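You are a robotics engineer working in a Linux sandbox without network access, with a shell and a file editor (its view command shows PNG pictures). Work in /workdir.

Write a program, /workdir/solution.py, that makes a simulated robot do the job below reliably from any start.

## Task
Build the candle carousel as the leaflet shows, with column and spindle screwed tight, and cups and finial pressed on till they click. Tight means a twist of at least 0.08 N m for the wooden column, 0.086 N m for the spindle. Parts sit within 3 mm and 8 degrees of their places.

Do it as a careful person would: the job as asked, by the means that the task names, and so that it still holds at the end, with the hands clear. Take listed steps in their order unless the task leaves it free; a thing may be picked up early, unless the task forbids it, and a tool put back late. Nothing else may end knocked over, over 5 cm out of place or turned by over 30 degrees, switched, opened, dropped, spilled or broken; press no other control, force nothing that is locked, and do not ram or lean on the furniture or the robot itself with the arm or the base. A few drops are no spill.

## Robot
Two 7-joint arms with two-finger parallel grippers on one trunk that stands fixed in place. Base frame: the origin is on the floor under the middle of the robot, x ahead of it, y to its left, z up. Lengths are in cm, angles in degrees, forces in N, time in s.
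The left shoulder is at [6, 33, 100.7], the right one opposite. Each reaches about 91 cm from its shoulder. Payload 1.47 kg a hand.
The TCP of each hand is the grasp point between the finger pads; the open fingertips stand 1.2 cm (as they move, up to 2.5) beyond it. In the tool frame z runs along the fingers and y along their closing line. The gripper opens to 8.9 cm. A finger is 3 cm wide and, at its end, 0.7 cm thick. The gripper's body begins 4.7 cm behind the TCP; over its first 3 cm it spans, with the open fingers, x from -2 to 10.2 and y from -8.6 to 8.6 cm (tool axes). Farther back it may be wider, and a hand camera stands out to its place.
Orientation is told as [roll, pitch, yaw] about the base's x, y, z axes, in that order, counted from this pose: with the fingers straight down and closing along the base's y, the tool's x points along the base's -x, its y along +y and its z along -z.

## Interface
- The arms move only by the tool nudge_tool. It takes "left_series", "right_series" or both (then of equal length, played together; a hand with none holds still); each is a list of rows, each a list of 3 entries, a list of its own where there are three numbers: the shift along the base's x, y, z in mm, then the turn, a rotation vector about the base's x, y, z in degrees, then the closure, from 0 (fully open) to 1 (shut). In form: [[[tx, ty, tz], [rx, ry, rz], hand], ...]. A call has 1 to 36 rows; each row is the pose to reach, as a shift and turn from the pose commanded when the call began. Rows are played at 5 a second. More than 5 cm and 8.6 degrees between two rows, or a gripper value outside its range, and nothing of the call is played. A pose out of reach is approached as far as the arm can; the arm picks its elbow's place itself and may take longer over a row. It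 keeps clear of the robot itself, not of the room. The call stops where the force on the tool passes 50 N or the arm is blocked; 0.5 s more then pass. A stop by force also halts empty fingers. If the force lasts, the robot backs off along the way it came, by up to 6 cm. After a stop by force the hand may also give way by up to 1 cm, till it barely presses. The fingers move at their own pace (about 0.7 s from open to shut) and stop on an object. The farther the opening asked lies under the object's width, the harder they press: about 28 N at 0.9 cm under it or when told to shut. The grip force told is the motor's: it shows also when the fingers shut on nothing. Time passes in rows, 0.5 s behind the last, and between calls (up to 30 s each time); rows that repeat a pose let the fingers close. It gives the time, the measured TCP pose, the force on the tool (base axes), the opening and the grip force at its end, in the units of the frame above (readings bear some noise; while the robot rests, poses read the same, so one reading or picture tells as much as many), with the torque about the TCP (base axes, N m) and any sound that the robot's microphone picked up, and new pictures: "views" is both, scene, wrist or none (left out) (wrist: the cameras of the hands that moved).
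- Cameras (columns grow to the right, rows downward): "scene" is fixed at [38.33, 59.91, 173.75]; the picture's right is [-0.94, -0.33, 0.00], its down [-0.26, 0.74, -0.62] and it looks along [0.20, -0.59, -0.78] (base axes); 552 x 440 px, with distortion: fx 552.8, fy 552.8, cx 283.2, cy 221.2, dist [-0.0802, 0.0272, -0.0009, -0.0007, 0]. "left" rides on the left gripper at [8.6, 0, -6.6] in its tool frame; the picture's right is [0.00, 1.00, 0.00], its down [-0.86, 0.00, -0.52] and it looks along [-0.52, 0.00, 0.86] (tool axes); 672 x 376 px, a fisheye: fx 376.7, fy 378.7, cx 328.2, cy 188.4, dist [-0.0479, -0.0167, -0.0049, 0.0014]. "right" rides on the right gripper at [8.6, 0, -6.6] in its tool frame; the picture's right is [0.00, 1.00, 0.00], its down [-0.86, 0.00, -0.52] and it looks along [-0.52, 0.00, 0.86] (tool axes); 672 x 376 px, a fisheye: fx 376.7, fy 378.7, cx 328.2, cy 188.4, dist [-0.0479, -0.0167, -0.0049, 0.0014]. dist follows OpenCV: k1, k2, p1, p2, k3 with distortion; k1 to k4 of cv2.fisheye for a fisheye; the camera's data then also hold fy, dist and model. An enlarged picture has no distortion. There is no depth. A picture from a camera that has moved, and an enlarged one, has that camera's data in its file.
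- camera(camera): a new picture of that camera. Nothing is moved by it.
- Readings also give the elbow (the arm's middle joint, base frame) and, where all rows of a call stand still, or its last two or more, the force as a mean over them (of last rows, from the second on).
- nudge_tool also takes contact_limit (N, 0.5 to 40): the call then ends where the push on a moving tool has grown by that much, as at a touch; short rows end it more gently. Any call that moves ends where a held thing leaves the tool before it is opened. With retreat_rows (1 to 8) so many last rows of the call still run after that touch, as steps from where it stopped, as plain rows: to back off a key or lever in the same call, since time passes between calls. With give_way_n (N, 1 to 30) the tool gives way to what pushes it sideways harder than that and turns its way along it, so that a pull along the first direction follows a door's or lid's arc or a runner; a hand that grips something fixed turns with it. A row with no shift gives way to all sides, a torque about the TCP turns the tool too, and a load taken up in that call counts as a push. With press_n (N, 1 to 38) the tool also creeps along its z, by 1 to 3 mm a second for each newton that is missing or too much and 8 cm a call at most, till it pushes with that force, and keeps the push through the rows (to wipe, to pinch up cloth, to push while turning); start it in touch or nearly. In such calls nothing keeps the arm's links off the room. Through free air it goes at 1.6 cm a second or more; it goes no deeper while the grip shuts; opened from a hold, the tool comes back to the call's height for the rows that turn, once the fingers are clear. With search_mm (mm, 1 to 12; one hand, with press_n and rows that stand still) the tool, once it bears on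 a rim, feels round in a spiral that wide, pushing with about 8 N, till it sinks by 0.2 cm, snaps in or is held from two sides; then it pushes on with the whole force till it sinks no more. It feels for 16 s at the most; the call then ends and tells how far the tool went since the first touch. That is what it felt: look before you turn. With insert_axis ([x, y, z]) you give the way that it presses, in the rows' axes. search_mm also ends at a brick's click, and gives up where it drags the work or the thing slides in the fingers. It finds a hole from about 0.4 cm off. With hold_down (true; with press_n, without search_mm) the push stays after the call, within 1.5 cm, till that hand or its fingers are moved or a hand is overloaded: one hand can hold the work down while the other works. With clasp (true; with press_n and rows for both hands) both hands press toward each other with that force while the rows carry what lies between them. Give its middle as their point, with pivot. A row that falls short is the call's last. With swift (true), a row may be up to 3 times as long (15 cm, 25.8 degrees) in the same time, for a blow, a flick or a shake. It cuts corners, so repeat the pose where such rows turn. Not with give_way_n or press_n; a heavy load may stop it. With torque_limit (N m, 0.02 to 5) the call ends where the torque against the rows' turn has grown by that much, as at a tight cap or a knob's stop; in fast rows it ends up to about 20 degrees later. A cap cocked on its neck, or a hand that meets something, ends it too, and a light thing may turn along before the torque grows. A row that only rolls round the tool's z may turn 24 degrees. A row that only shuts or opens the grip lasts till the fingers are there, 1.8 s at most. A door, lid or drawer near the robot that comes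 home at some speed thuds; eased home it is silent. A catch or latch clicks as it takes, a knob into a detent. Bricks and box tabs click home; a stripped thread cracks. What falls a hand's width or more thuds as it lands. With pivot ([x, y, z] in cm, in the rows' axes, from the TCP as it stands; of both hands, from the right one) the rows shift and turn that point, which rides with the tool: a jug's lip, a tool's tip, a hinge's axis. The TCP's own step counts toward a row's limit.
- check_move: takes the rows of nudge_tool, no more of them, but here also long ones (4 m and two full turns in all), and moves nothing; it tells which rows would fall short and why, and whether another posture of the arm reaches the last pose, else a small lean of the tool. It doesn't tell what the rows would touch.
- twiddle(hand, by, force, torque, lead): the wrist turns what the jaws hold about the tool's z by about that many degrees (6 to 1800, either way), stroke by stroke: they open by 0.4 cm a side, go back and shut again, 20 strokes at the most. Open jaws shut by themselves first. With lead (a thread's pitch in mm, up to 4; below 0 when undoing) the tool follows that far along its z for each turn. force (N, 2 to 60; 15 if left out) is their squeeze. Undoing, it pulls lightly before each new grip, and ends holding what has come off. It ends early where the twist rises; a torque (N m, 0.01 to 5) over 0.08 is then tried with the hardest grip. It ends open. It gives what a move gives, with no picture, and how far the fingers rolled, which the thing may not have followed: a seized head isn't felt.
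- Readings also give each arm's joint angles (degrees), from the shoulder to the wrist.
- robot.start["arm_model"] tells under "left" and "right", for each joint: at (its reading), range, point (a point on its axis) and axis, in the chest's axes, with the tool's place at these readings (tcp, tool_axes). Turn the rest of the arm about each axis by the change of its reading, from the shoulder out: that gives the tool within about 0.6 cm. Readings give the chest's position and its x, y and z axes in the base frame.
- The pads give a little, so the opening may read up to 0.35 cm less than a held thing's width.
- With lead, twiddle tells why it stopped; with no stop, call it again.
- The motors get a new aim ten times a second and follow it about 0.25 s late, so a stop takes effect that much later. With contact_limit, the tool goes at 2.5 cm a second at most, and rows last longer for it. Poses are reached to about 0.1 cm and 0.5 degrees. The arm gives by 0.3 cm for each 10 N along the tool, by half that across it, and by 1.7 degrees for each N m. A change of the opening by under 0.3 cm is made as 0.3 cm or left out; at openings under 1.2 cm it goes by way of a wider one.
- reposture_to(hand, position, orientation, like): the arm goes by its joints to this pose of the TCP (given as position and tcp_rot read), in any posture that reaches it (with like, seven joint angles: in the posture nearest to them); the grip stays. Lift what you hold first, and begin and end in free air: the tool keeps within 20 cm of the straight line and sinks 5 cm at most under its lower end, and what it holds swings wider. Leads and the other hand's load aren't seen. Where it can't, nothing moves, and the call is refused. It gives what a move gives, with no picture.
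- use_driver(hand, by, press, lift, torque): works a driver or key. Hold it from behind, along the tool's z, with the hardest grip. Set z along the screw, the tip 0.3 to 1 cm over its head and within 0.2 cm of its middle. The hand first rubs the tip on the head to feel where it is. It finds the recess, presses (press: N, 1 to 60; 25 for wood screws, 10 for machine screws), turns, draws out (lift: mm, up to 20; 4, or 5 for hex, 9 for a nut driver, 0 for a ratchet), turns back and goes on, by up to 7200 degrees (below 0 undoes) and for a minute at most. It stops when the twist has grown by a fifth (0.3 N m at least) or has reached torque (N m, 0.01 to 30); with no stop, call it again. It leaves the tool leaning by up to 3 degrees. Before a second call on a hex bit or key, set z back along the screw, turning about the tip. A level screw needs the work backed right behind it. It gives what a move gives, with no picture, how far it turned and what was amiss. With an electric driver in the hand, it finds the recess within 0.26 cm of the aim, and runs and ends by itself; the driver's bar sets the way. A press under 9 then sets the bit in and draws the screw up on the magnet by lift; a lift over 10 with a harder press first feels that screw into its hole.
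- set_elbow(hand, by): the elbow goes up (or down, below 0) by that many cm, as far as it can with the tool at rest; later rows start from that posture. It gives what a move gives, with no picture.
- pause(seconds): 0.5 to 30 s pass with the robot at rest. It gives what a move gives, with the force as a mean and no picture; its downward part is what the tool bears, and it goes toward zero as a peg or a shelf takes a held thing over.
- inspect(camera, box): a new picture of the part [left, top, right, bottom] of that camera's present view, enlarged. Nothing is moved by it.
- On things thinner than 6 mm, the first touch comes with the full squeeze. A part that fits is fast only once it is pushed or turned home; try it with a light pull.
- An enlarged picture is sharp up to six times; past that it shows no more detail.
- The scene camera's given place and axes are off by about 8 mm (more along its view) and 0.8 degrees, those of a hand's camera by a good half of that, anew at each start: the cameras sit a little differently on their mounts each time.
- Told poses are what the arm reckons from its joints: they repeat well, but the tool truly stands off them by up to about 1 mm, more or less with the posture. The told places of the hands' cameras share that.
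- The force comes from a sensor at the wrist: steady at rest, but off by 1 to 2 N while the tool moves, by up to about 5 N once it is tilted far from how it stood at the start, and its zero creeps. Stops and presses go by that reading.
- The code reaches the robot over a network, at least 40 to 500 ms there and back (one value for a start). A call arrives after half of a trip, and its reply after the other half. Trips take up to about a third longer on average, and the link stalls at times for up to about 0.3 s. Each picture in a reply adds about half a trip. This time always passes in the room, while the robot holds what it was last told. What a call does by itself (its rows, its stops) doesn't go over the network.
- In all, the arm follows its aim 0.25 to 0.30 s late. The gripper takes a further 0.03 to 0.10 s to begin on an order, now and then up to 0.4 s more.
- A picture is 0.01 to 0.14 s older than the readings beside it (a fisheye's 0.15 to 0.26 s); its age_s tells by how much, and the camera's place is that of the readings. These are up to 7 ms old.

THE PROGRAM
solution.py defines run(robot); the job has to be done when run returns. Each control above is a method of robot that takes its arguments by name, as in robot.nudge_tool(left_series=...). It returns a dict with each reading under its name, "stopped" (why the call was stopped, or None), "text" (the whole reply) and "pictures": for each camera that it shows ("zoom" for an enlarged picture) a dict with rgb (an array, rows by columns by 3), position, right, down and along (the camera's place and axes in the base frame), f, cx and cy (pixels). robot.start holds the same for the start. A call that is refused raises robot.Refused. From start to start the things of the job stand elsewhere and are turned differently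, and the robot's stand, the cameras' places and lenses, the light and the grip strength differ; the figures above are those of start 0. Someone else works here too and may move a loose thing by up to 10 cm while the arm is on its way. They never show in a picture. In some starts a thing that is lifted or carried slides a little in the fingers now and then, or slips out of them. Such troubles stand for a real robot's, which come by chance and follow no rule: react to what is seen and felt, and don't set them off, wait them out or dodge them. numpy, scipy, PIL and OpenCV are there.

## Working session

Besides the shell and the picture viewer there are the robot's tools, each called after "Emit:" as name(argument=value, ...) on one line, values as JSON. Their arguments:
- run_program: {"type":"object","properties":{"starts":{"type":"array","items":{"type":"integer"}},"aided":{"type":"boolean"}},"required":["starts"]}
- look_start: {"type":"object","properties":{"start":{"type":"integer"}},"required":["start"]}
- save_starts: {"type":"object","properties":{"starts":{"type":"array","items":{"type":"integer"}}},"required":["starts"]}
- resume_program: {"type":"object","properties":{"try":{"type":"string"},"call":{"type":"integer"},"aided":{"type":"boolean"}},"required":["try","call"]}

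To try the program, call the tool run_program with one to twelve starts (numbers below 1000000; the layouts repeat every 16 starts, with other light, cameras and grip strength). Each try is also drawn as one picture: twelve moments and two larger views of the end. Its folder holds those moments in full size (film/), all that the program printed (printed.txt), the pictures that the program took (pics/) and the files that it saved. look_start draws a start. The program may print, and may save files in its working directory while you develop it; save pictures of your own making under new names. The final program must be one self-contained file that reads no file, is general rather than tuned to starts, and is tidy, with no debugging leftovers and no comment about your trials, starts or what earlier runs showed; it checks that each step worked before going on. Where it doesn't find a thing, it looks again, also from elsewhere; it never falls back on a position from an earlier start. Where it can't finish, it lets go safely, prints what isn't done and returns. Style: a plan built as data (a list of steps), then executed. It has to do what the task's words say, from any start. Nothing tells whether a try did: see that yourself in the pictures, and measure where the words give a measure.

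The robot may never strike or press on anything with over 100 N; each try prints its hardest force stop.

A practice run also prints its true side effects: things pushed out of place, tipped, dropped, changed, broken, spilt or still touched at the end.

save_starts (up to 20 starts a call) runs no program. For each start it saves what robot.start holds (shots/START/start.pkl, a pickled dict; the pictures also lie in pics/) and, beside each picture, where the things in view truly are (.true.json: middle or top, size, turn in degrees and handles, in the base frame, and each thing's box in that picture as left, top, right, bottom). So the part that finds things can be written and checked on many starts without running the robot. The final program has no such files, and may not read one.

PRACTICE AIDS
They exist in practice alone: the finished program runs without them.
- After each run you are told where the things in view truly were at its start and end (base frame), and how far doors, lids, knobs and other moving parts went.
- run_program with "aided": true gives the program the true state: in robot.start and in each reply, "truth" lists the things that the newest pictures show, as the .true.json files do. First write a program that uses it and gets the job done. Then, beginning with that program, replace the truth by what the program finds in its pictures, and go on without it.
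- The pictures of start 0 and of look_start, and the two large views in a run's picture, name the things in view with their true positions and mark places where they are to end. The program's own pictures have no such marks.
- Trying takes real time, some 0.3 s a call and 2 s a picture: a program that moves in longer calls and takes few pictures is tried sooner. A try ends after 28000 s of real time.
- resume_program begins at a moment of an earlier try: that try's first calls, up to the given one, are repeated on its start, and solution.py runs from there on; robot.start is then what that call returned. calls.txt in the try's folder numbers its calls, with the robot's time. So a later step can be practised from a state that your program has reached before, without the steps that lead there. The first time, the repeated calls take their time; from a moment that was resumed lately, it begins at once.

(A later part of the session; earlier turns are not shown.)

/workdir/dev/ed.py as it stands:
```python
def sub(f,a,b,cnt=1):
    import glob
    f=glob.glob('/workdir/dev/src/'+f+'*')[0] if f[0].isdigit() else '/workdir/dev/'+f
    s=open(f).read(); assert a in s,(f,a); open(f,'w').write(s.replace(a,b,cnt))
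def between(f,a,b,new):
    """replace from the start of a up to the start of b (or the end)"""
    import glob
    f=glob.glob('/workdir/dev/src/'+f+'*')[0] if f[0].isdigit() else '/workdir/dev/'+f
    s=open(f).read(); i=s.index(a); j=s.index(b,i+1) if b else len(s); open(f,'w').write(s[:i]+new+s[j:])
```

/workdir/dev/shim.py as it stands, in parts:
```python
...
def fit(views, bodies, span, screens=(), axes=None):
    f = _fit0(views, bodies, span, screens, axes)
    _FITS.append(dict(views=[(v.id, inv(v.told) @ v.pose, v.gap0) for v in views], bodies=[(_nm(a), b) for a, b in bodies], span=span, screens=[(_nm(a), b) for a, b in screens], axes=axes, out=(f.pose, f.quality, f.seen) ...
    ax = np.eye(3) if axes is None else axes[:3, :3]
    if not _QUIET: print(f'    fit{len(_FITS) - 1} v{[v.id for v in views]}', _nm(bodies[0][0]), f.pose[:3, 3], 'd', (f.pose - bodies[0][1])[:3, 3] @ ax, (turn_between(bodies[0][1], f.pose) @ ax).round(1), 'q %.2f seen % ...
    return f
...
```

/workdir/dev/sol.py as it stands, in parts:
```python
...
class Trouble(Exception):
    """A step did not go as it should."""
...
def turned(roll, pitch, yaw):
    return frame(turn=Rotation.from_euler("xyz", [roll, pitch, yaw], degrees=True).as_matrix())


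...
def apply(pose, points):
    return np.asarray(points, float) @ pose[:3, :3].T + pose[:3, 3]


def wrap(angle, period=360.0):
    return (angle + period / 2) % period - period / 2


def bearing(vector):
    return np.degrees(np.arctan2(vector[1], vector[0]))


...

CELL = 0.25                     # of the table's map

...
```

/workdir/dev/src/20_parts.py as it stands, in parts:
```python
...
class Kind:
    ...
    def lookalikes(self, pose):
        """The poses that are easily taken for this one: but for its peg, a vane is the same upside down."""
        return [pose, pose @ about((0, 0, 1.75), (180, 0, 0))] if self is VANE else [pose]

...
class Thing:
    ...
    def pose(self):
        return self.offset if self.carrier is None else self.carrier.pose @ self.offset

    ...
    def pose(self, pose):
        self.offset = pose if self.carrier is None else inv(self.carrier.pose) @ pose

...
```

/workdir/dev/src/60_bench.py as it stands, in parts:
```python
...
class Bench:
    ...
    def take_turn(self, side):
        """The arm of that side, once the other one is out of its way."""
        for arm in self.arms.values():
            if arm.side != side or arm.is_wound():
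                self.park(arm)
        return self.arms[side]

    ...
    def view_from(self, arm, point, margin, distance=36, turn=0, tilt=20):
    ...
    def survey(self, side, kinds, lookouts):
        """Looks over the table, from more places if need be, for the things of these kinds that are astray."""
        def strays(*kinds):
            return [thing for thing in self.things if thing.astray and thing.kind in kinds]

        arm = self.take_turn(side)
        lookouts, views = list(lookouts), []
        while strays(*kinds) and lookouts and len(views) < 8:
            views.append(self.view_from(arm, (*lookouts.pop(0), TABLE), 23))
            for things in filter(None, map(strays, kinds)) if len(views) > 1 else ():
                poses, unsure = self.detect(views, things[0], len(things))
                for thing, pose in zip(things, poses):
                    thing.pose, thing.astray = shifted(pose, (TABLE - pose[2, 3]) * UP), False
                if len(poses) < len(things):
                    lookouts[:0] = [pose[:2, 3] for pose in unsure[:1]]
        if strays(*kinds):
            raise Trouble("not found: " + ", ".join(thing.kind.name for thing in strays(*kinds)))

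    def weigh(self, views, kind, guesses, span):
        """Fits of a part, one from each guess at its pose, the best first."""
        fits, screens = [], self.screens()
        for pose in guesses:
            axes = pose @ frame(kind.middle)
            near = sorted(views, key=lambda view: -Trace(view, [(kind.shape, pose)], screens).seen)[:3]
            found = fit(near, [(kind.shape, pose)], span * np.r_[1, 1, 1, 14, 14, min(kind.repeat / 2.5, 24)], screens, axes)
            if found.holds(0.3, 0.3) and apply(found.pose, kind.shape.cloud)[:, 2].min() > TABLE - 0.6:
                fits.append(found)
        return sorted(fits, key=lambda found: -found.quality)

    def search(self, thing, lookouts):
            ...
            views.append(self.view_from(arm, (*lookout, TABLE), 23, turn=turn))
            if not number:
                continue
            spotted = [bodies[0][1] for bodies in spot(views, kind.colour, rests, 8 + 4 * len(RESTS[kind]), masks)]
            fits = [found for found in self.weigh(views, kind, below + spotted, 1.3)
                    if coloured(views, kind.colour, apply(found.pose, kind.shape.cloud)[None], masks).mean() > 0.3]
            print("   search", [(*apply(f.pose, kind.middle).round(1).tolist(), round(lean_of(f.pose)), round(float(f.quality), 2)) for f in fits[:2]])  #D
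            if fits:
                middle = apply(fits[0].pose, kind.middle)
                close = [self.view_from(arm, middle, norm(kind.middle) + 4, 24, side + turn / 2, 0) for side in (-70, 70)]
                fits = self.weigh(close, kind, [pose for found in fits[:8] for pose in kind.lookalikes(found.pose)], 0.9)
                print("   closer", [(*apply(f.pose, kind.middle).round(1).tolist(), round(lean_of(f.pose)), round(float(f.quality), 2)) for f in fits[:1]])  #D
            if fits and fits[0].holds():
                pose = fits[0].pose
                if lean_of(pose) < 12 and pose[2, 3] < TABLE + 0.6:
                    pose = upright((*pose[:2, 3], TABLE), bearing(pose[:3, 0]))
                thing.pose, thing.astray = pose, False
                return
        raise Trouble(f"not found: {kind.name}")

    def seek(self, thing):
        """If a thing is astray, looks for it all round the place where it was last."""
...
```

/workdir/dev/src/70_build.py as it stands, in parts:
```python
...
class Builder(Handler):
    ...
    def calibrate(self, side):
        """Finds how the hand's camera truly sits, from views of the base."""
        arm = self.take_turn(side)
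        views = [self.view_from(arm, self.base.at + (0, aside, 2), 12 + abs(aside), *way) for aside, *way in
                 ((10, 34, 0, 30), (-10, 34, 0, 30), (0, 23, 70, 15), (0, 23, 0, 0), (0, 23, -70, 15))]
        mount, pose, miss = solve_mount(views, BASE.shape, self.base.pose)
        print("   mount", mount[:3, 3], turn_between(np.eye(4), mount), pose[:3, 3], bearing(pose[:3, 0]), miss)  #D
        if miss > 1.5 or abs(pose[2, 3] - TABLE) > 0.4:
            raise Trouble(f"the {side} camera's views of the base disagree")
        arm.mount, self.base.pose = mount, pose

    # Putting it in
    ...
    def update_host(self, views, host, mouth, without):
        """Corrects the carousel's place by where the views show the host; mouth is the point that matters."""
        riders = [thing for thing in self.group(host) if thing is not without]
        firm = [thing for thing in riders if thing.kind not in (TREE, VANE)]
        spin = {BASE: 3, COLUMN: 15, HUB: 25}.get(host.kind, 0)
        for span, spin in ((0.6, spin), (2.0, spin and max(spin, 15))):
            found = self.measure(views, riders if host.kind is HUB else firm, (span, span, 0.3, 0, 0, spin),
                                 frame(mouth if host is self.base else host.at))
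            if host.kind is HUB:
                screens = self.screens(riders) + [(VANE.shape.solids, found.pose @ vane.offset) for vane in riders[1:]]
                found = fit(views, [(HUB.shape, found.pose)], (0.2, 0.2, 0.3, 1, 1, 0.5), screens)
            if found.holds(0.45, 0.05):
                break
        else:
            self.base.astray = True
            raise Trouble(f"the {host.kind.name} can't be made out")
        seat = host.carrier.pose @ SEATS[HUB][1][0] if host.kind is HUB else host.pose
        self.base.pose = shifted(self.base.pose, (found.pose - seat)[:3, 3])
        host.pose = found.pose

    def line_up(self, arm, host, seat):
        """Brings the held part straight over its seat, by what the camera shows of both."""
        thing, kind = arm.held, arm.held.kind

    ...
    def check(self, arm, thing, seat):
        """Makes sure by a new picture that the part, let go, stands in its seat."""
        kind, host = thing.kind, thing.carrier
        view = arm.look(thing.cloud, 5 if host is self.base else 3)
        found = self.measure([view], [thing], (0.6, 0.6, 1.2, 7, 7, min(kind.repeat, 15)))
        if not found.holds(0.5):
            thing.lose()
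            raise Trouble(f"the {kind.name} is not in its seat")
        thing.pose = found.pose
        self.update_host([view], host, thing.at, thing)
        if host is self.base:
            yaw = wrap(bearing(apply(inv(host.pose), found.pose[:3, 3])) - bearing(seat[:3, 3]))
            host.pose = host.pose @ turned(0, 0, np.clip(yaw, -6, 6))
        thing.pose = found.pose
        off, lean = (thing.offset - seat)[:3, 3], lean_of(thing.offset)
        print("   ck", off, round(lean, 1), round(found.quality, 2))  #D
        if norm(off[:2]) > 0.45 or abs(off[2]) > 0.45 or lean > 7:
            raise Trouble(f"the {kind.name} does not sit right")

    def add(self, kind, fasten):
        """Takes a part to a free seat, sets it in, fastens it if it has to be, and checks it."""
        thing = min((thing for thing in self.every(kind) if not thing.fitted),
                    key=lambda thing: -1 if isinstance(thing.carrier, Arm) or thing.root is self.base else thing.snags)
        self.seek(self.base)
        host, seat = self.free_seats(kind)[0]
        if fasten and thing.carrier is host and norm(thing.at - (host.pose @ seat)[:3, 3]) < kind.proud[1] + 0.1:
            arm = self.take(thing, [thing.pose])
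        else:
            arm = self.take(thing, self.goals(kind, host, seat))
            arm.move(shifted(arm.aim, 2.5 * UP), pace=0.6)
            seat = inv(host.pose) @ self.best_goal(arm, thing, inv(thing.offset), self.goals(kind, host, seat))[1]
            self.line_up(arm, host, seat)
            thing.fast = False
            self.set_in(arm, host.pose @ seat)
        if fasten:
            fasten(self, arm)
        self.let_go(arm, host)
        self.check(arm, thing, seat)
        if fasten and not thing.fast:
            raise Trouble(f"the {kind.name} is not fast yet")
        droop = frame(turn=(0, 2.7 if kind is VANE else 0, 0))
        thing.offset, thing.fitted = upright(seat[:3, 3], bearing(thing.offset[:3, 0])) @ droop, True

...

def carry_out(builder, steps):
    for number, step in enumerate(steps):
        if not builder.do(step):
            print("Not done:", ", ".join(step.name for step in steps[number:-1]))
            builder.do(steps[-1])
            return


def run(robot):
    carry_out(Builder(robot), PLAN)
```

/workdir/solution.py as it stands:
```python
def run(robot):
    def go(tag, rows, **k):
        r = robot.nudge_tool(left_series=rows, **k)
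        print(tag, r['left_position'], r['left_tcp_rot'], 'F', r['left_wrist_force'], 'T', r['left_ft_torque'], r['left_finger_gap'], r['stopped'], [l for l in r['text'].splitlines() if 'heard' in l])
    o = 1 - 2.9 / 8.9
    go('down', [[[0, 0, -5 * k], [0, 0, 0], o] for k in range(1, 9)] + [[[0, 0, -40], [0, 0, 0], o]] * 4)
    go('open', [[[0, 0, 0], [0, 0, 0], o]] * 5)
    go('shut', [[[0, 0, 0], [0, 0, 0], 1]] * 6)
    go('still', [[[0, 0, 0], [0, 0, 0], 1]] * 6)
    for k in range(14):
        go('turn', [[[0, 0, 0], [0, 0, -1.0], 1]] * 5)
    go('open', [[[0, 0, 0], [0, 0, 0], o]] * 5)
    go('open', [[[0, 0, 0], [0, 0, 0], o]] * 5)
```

Emit:
resume_program(try="029_start40", call=255, aided=true)

```text
start 40: the program ran to its end; ended at 806 s after 20 calls; force stops 0; side effects: none; picture: runs/030_start40/film.png
truly, at the start (base frame, cm): carousel base middle [71.6, -9.8, 75.6], turned -98.0 degrees; slim candle middle [75.0, 13.1, 78.4], turned -82.0 degrees; wooden tree middle [55.1, 4.8, 77.2], turned -104.0 degrees; slim candle middle [74.3, 18.0, 78.4], turned -82.0 degrees; wooden tree middle [62.6, 5.2, 77.2], turned -79.0 degrees; slim candle middle [73.6, 23.0, 78.4], turned -82.0 degrees; wooden tree middle [56.5, 15.1, 77.2], turned -83.0 degrees; scalloped disc middle [76.2, -40.3, 74.4], turned -115.0 degrees; vane hub middle [78.3, -26.9, 75.7], turned -75.0 degrees; vane middle [55.7, -44.2, 76.6], turned -89.0 degrees; vane middle [61.2, -44.0, 76.6], turned -89.0 degrees; vane middle [66.7, -43.9, 76.6], turned -89.0 degrees; vane middle [55.5, -32.6, 76.6], turned 91.0 degrees; vane middle [61.0, -32.4, 76.6], turned 91.0 degrees; vane middle [66.5, -32.3, 76.6], turned 91.0 degrees; candle cup middle [69.6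, 12.3, 76.6], turned -82.0 degrees
truly, at the end (base frame, cm): carousel base middle [59.5, -2.0, 75.6], turned -90.0 degrees; slim candle middle [75.0, 13.1, 78.4], turned -82.0 degrees; wooden tree middle [54.0, -2.0, 78.4], turned -89.0 degrees; slim candle middle [74.3, 18.0, 78.4], turned -82.0 degrees; wooden tree middle [62.4, -6.8, 78.4], turned 161.0 degrees; slim candle middle [73.6, 23.0, 78.4], turned -82.0 degrees; wooden tree middle [62.3, 2.8, 78.4], turned -111.0 degrees; scalloped disc middle [59.5, -2.0, 84.5], turned -52.0 degrees; vane hub middle [78.3, -26.9, 75.7], turned -75.0 degrees; vane middle [55.7, -44.2, 76.6], turned -89.0 degrees; vane middle [61.2, -44.0, 76.6], turned -89.0 degrees; vane middle [66.7, -43.9, 76.6], turned -89.0 degrees; vane middle [55.5, -32.6, 76.6], turned 91.0 degrees; vane middle [61.0, -32.4, 76.6], turned 91.0 degrees; vane middle [66.5, -32.3, 76.6], turned 91.0 degrees; candle cup middle [66.5, -2.0, 76.4], turned 166.0 degrees
down [59.52, -2.08, 96.72] [-0.2, -0.1, 140.3] F [-1.0, 0.0, -0.5] T [0.0, -0.17, 0.01] 2.87 None []
open [59.52, -2.08, 96.71] [-0.2, -0.1, 140.3] F [-1.1, -0.1, -0.8] T [0.02, -0.18, 0.02] 2.87 None []
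shut [59.53, -2.07, 96.71] [-0.2, -0.1, 140.4] F [-0.7, 0.0, -0.6] T [0.05, -0.17, 0.03] 1.57 None []
still [59.53, -2.07, 96.71] [-0.2, -0.1, 140.4] F [-0.8, 0.1, -0.5] T [0.04, -0.19, 0.03] 1.57 None []
turn [59.54, -2.07, 96.71] [-0.2, -0.1, 139.5] F [-0.5, 0.6, 2.0] T [-0.06, -0.14, 0.09] 1.57 None []
turn [59.54, -2.06, 96.71] [-0.2, 0.0, 138.6] F [-0.4, 0.9, 2.3] T [-0.1, -0.1, 0.09] 1.57 None []
turn [59.54, -2.06, 96.71] [-0.1, 0.0, 137.5] F [-0.4, 0.5, 2.4] T [-0.06, -0.1, 0.09] 1.57 None []
turn [59.54, -2.05, 96.71] [-0.1, 0.0, 136.7] F [-0.4, -0.1, 2.3] T [0.01, -0.1, 0.09] 1.57 None []
turn [59.54, -2.04, 96.71] [-0.1, 0.0, 135.6] F [-0.6, -0.3, 2.2] T [0.04, -0.13, 0.09] 1.57 None []
turn [59.54, -2.04, 96.71] [-0.1, 0.1, 134.7] F [-0.4, -0.3, 2.2] T [0.02, -0.12, 0.09] 1.57 None []
turn [59.53, -2.04, 96.71] [-0.1, 0.1, 133.7] F [-0.6, 0.0, 2.4] T [-0.03, -0.16, 0.11] 1.57 None []
turn [59.54, -2.06, 96.71] [-0.2, -0.2, 132.5] F [-0.9, -0.2, 2.4] T [-0.06, -0.17, 0.1] 1.57 None []
turn [59.54, -2.05, 96.71] [-0.1, -0.2, 131.6] F [-0.4, 0.0, 0.6] T [0.03, -0.07, 0.1] 1.57 None []
turn [59.54, -2.05, 96.71] [-0.1, -0.2, 130.7] F [-0.5, 0.0, -0.3] T [0.01, -0.09, 0.1] 1.57 None []
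turn [59.54, -2.05, 96.71] [-0.1, -0.2, 129.5] F [-0.6, 0.0, -0.6] T [-0.03, -0.11, 0.11] 1.57 None []
turn [59.54, -2.05, 96.71] [-0.1, -0.1, 128.6] F [-0.9, 0.0, 2.1] T [-0.03, -0.15, 0.1] 1.57 None []
turn [59.54, -2.05, 96.71] [-0.1, -0.1, 127.8] F [-1.1, -0.2, 2.6] T [0.0, -0.17, 0.11] 1.57 None []
turn [59.55, -2.05, 96.71] [-0.1, 0.0, 126.6] F [-0.8, -0.1, 2.2] T [-0.01, -0.12, 0.12] 1.59 None []
open [59.51, -2.05, 96.66] [-0.1, 0.0, 126.6] F [-0.8, 0.2, -0.2] T [-0.04, -0.13, 0.01] 2.87 None []
open [59.51, -2.05, 96.66] [-0.1, 0.0, 126.6] F [-0.8, 0.1, -0.2] T [-0.02, -0.13, 0.01] 2.87 None []
```

```bash
cd /workdir && grep -h -n -i "twidd" runs/00*/solution.py runs/01[0-5]*/solution.py | sort | uniq -c | sort -rn | cut -c1-220 | head -20; for d in runs/00* runs/01[0-5]*; do grep -i -H "rolled" $d/printed.txt | cut -c1-400; done | head -40
```

```text
      6 1195:            arm.command("twiddle", hand=arm.side, by=1800, lead=1.0, torque=TWIST)
      1 1299:            arm.command('twiddle',hand=arm.side,by=720 if k==0 else 1800,lead=1.0,torque=0.11,force=15)
runs/012_start0/printed.txt:  #152 twidd by=720 lead=1.0 torque=0.11 force=15 t 389.1 [60.18, -3.05, 84.01] [0.3, -0.5, -28.4] F [0.7, 0.1, 0.5] T [-0.02, 0.11, 0.01] g 3.57 fingers rolled: 720.0 strokes: 5 q [7, 50, 42, 76, -34, 66, -157]
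runs/012_start0/printed.txt:  #154 twidd by=1800 lead=1.0 torque=0.11 force=15 t 424.0 [60.2, -2.95, 83.93] [-0.4, -0.2, 37.6] F [0.4, 0.1, 0.3] T [0.0, 0.06, 0.0] g 3.57 fingers rolled: 309.0 strokes: 4 stopped: the twist at the wrist rose to the torque asked for q [14, 46, 28, 76, -23, 63, -97]
runs/012_start0/printed.txt:  #156 twidd by=1800 lead=1.0 torque=0.11 force=15 t 435.9 [60.15, -2.99, 83.96] [-0.3, -0.3, 34.8] F [0.3, 0.5, 0.6] T [-0.06, 0.04, 0.01] g 3.57 fingers rolled: 1.0 strokes: 2 stopped: the twist at the wrist rose to the torque asked for q [14, 46, 29, 76, -23, 63, -99]
runs/012_start0/printed.txt:  #158 twidd by=1800 lead=1.0 torque=0.11 force=15 t 447.8 [60.13, -2.99, 83.95] [-0.2, -0.3, 32.5] F [0.3, 0.2, 0.4] T [-0.02, 0.05, 0.01] g 3.57 fingers rolled: 1.0 strokes: 2 stopped: the twist at the wrist rose to the torque asked for q [14, 46, 29, 76, -24, 63, -101]
runs/013_start0/printed.txt:  #154 twidd by=1800 lead=1.0 torque=0.14 t 419.5 [59.96, -3.58, 83.77] [-0.6, -0.1, 33.8] F [0.7, 0.0, 0.1] T [0.01, 0.1, 0.01] g 3.57 fingers rolled: 1029.0 strokes: 8 stopped: the twist at the wrist rose to the torque asked for q [15, 46, 28, 76, -23, 62, -100]
runs/013_start0/printed.txt:  #193 twidd by=1800 lead=1.0 torque=0.14 t 588.0 [60.0, -3.6, 96.59] [0.1, -0.2, -26.5] F [0.5, 0.3, 0.7] T [-0.02, 0.08, 0.01] g 2.48 fingers rolled: 1070.0 strokes: 7 q [14, 43, 36, 62, -24, 82, -161]
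runs/013_start0/printed.txt:  #194 twidd by=1800 lead=1.0 torque=0.14 t 656.2 [60.02, -3.51, 96.23] [-0.2, -0.8, -26.7] F [0.2, 0.5, 0.6] T [-0.07, 0.02, 0.01] g 2.48 fingers rolled: 1080.0 strokes: 7 q [13, 42, 36, 64, -24, 80, -161]
runs/013_start0/printed.txt:  #195 twidd by=1800 lead=1.0 torque=0.14 t 675.2 [59.97, -3.58, 96.21] [-0.1, 0.7, 129.8] F [0.2, 0.3, 0.5] T [-0.04, 0.02, 0.0] g 2.48 fingers rolled: 10.0 strokes: 2 stopped: the twist at the wrist rose to the torque asked for q [28, 38, 10, 64, -6, 77, -13]
runs/013_start13/printed.txt:  #171 twidd by=1800 lead=1.0 torque=0.14 t 530.8 [60.13, -3.59, 83.87] [0.5, -0.7, 27.3] F [0.3, 0.1, -0.2] T [-0.02, 0.04, 0.01] g 3.55 fingers rolled: 1029.0 strokes: 8 stopped: the twist at the wrist rose to the torque asked for q [15, 48, 30, 74, -25, 65, -106]
runs/013_start13/printed.txt:  #207 twidd by=1800 lead=1.0 torque=0.14 t 703.8 [59.97, -3.69, 96.71] [-0.5, 0.5, -20.1] F [-0.3, 0.5, -1.0] T [-0.07, -0.06, 0.0] g 2.47 fingers rolled: 1060.0 strokes: 7 q [15, 44, 35, 60, -23, 83, -155]
runs/013_start13/printed.txt:  #208 twidd by=1800 lead=1.0 torque=0.14 t 773.5 [59.92, -3.76, 96.41] [-0.2, -0.2, -20.4] F [-0.6, 0.7, -1.0] T [-0.11, -0.09, 0.0] g 2.47 fingers rolled: 1080.0 strokes: 7 q [15, 43, 35, 62, -23, 81, -155]
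runs/013_start13/printed.txt:  #209 twidd by=1800 lead=1.0 torque=0.14 t 794.3 [59.9, -3.74, 96.45] [0.1, -0.2, 176.7] F [-0.1, 0.4, -1.0] T [-0.06, -0.02, 0.0] g 2.47 fingers rolled: 30.0 strokes: 2 stopped: the twist at the wrist rose to the torque asked for q [33, 39, 2, 62, -1, 79, 32]
runs/013_start2/printed.txt:  #167 twidd by=1800 lead=1.0 torque=0.14 t 504.5 [59.64, -2.26, 83.94] [-0.5, -0.5, 21.5] F [0.1, -0.4, -0.1] T [0.05, 0.03, -0.01] g 3.56 fingers rolled: 1028.0 strokes: 8 stopped: the twist at the wrist rose to the torque asked for q [11, 45, 32, 80, -25, 62, -112]
runs/013_start2/printed.txt:  #207 twidd by=1800 lead=1.0 torque=0.14 t 683.8 [59.61, -2.43, 96.89] [0.4, -0.4, -27.7] F [-0.2, -0.5, 0.1] T [0.07, -0.02, -0.01] g 2.48 fingers rolled: 1080.0 strokes: 7 q [11, 41, 37, 66, -24, 80, -162]
runs/013_start2/printed.txt:  #208 twidd by=1800 lead=1.0 torque=0.14 t 751.7 [59.46, -2.26, 96.73] [-0.7, -0.4, -28.2] F [-0.1, -0.7, 0.1] T [0.1, -0.01, -0.01] g 2.48 fingers rolled: 1080.0 strokes: 7 q [10, 40, 37, 68, -23, 79, -163]
runs/013_start2/printed.txt:  #209 twidd by=1800 lead=1.0 torque=0.14 t 771.7 [59.47, -2.26, 96.74] [0.3, 0.6, 137.6] F [-0.2, -0.5, 0.1] T [0.07, -0.03, -0.01] g 2.48 fingers rolled: 1.0 strokes: 2 stopped: the twist at the wrist rose to the torque asked for q [27, 35, 10, 68, -6, 76, -6]grep: runs/002_start1/printed.txt: No such file or directory
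```

```bash
cd /workdir && cat runs/0[12]*/printed.txt | grep -o "strokes: .*" | sed 's/ q \[.*//' | sort | uniq -c | sort -rn | head -20
```

```text
     90 strokes: 7
     53 strokes: 2 stopped: the twist at the wrist rose to the torque asked for
     35 strokes: 8 stopped: the twist at the wrist rose to the torque asked for
      1 strokes: 5
      1 strokes: 4 stopped: the twist at the wrist rose to the torque asked for
```

```bash
cd /workdir && cat > solution.py <<'E'
def run(robot):
    def show(tag, r):
        print(tag, r['left_position'], r['left_tcp_rot'], 'T', r['left_ft_torque'], r['left_finger_gap'], r['stopped'], [l for l in r['text'].splitlines() if 'heard' in l or 'rolled' in l or 'strokes' in l])
        return r
    def go(tag, rows, **k):
        show(tag, robot.nudge_tool(left_series=rows, **k))
    o = 1 - 2.9 / 8.9
    go('down', [[[0, 0, -5 * k], [0, 0, 0], o] for k in range(1, 9)] + [[[0, 0, -40], [0, 0, 0], o]] * 4)
    for t in (0.09, 0.10, 0.11, 0.12, 0.13, 0.14, 0.16, 0.18, 0.2, 0.23):
        r = show(t, robot.twiddle(hand='left', by=-25, torque=t))
        if 'rose to the torque' not in r['text']: break
    go('open', [[[0, 0, 0], [0, 0, 0], o]] * 5)
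    go('shut', [[[0, 0, 0], [0, 0, 0], 1]] * 6)
    for k in range(4):
        go('undo', [[[0, 0, 0], [0, 0, 1.5], 1]] * 5)
    go('open', [[[0, 0, 0], [0, 0, 0], o]] * 5)
E
```

```text
(no output)
```

Emit:
resume_program(try="029_start40", call=255, aided=true)

```text
start 40: the program ran to its end; ended at 826 s after 12 calls; force stops 0; side effects: none; picture: runs/031_start40/film.png
truly, at the start (base frame, cm): carousel base middle [71.6, -9.8, 75.6], turned -98.0 degrees; slim candle middle [75.0, 13.1, 78.4], turned -82.0 degrees; wooden tree middle [55.1, 4.8, 77.2], turned -104.0 degrees; slim candle middle [74.3, 18.0, 78.4], turned -82.0 degrees; wooden tree middle [62.6, 5.2, 77.2], turned -79.0 degrees; slim candle middle [73.6, 23.0, 78.4], turned -82.0 degrees; wooden tree middle [56.5, 15.1, 77.2], turned -83.0 degrees; scalloped disc middle [76.2, -40.3, 74.4], turned -115.0 degrees; vane hub middle [78.3, -26.9, 75.7], turned -75.0 degrees; vane middle [55.7, -44.2, 76.6], turned -89.0 degrees; vane middle [61.2, -44.0, 76.6], turned -89.0 degrees; vane middle [66.7, -43.9, 76.6], turned -89.0 degrees; vane middle [55.5, -32.6, 76.6], turned 91.0 degrees; vane middle [61.0, -32.4, 76.6], turned 91.0 degrees; vane middle [66.5, -32.3, 76.6], turned 91.0 degrees; candle cup middle [69.6, 12.3, 76.6], turned -82.0 degrees
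truly, at the end (base frame, cm): carousel base middle [59.5, -2.0, 75.6], turned -90.0 degrees; slim candle middle [75.0, 13.1, 78.4], turned -82.0 degrees; wooden tree middle [54.0, -2.0, 78.4], turned -89.0 degrees; slim candle middle [74.3, 18.0, 78.4], turned -82.0 degrees; wooden tree middle [62.4, -6.8, 78.4], turned 161.0 degrees; slim candle middle [73.6, 23.0, 78.4], turned -82.0 degrees; wooden tree middle [62.3, 2.8, 78.4], turned -111.0 degrees; scalloped disc middle [59.5, -2.1, 84.5], turned -9.0 degrees; vane hub middle [78.3, -26.9, 75.7], turned -75.0 degrees; vane middle [55.7, -44.2, 76.6], turned -89.0 degrees; vane middle [61.2, -44.0, 76.6], turned -89.0 degrees; vane middle [66.7, -43.9, 76.6], turned -89.0 degrees; vane middle [55.5, -32.6, 76.6], turned 91.0 degrees; vane middle [61.0, -32.4, 76.6], turned 91.0 degrees; vane middle [66.5, -32.3, 76.6], turned 91.0 degrees; candle cup middle [66.5, -2.0, 76.4], turned 166.0 degrees
down [59.52, -2.08, 96.72] [-0.2, -0.1, 140.3] T [0.0, -0.17, 0.01] 2.87 None []
0.09 [59.54, -2.06, 96.64] [-0.1, -0.1, 140.7] T [-0.04, -0.19, 0.01] 2.49 the twist at the wrist rose to the torque asked for ['fingers rolled: -1.0', 'strokes: 2']
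0.1 [59.55, -2.06, 96.64] [-0.1, -0.1, 140.9] T [-0.05, -0.13, 0.01] 2.49 the twist at the wrist rose to the torque asked for ['fingers rolled: 0.0', 'strokes: 2']
0.11 [59.55, -2.05, 96.65] [-0.1, -0.1, 143.7] T [-0.06, -0.13, 0.01] 2.49 the twist at the wrist rose to the torque asked for ['fingers rolled: -1.0', 'strokes: 2']
0.12 [59.57, -2.03, 96.65] [-0.1, -0.1, 168.6] T [-0.05, -0.13, 0.02] 2.49 None ['fingers rolled: -25.0', 'strokes: 1']
open [59.57, -2.03, 96.66] [-0.1, -0.1, 168.6] T [-0.02, -0.12, 0.02] 2.87 None []
shut [59.57, -2.04, 96.66] [-0.1, -0.1, 168.6] T [-0.03, -0.15, 0.01] 1.57 None []
undo [59.57, -2.04, 96.66] [-0.1, -0.1, 170.3] T [-0.02, -0.13, 0.0] 1.57 None []
undo [59.57, -2.04, 96.66] [-0.1, -0.1, 171.8] T [0.01, -0.15, 0.0] 1.57 None []
undo [59.57, -2.04, 96.66] [-0.1, -0.1, 173.3] T [-0.01, -0.16, 0.01] 1.57 None []
undo [59.56, -2.04, 96.66] [-0.1, -0.1, 174.8] T [-0.04, -0.14, 0.0] 1.57 None []
open [59.57, -2.04, 96.66] [-0.1, -0.1, 174.8] T [-0.04, -0.16, 0.01] 2.87 None []
```

```bash
cd /workdir && cp -r dev/src dev/src_029 && python3 - <<'E'
import sys; sys.path.insert(0,'dev')
from ed import *
sub('70','''        arm = self.take_turn(side)
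        views = [self.view_from(arm, self.base.at''','''        self.seek(self.base)
        arm = self.take_turn(side)
        views = [self.view_from(arm, self.base.at''')
sub('70','''            raise Trouble(f"the {side} camera's views of the base disagree")
        arm.mount, self.base.pose = mount, pose
''','''            self.base.astray = True
            raise Trouble(f"the {side} camera's views of the base disagree")
        arm.mount, self.base.pose = mount, pose

    def update_turn(self, expected, seen, most):
        """Corrects the carousel's turn by where a point off its middle has been seen."""
        yaw = wrap(bearing(seen - self.base.at) - bearing(expected - self.base.at))
        self.base.pose = self.base.pose @ turned(0, 0, np.clip(yaw, -most, most))
''')
sub('70','''        seat = host.carrier.pose @ SEATS[HUB][1][0]''','''        if host.kind is CUP:
            self.update_turn(host.at, found.pose[:3, 3], 20)
        seat = host.carrier.pose @ SEATS[HUB][1][0]''')
between('70','''        if host is self.base:
            yaw = wrap(bearing(apply''','''        thing.pose = found.pose
        off, lean''','''        if kind in (TREE, CUP):
            self.update_turn((host.pose @ seat)[:3, 3], found.pose[:3, 3], 6)
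''')
between('70','def carry_out','def run(','''def carry_out(builder, steps):
    """Does the steps in their order as far as they work; the last one, which frees the hands, in any case."""
    undone = list(steps)
    while len(undone) > 1 and builder.do(undone[0]):
        undone.pop(0)
    if builder.do(undone[-1]):
        undone.pop()
    print("Not done: " + ", ".join(step.name for step in undone) if undone else "The carousel is built.")


''')
sub('60','''    def weigh(self, views, kind, guesses, span):
        """Fits of a part, one from each guess at its pose, the best first."""
        fits, screens = [], self.screens()
''','''    def weigh(self, views, kind, guesses, slack):
        """Fits of a part, one from each guess at its pose, the best first."""
        fits, screens = [], self.screens()
        span = slack * np.r_[1, 1, 1, 14, 14, min(kind.repeat / 2.5, 24)]
''')
sub('60','span * np.r_[1, 1, 1, 14, 14, min(kind.repeat / 2.5, 24)], screens, axes)','span, screens, axes)')
sub('60','''                middle = apply(fits[0].pose, kind.middle)
                close = [self.view_from(arm, middle, norm(kind.middle) + 4, 24, side + turn / 2, 0) for side in (-70, 70)]
                fits = self.weigh(close, kind, [pose for found in fits[:8] for pose in kind.lookalikes(found.pose)], 0.9)
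''','''                middle, margin = apply(fits[0].pose, kind.middle), norm(kind.middle) + 4
                close = [self.view_from(arm, middle, margin, 24, side + turn / 2, 0) for side in (-70, 70)]
                guesses = [pose for found in fits[:8] for pose in kind.lookalikes(found.pose)]
                fits = self.weigh(close, kind, guesses, 0.9)
''')
sub('35','CELL = 0.25 ','''# ---------------------------------------------------------------- spotting things on the table

CELL = 0.25 ''')
E
dev/final.sh; grep -n -i -E "start[s ]|trial|earlier|run[s ]|TODO|debug|print\(" solution.py | cut -c1-150
```

```text
 1719 10346 84246 solution.py
attrs set()
triple blank []
106:    """How far each ray runs until it has left the solids, widened by grow, behind; else 0."""
652:    starts, sectors = [], int(np.ceil(span[5] / 8)) or 1
657:            starts.append((score, change + sector, step))
659:    for _, change, step in [(0, np.zeros(6), 6)] + sorted(starts, key=lambda start: -start[0])[:3]:
709:def footprint(bodies):
727:        answer = cv2.filter2D(maps[z], -1, footprint(bodies), borderType=cv2.BORDER_CONSTANT)
824:        sounds = "".join(line for line in self.reply["text"].splitlines() if line.startswith("heard"))
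847:        """A pose on the way from start to goal that turns the wrist through its middle, not past its stops."""
1671:                print(f"{step.name}: {trouble}")
1715:    print("Not done: " + ", ".join(step.name for step in undone) if undone else "The carousel is built.")
```

```bash
cd /workdir && python3 - <<'E'
import sys; sys.path.insert(0,'dev')
from ed import *
sub('30','starts, sectors = [],','seeds, sectors = [],')
sub('30','starts.append((score','seeds.append((score')
sub('30','sorted(starts, key=lambda start: -start[0])','sorted(seeds, key=lambda seed: -seed[0])')
E
dev/final.sh
```

```text
 1719 10346 84241 solution.py
attrs set()
triple blank []
```

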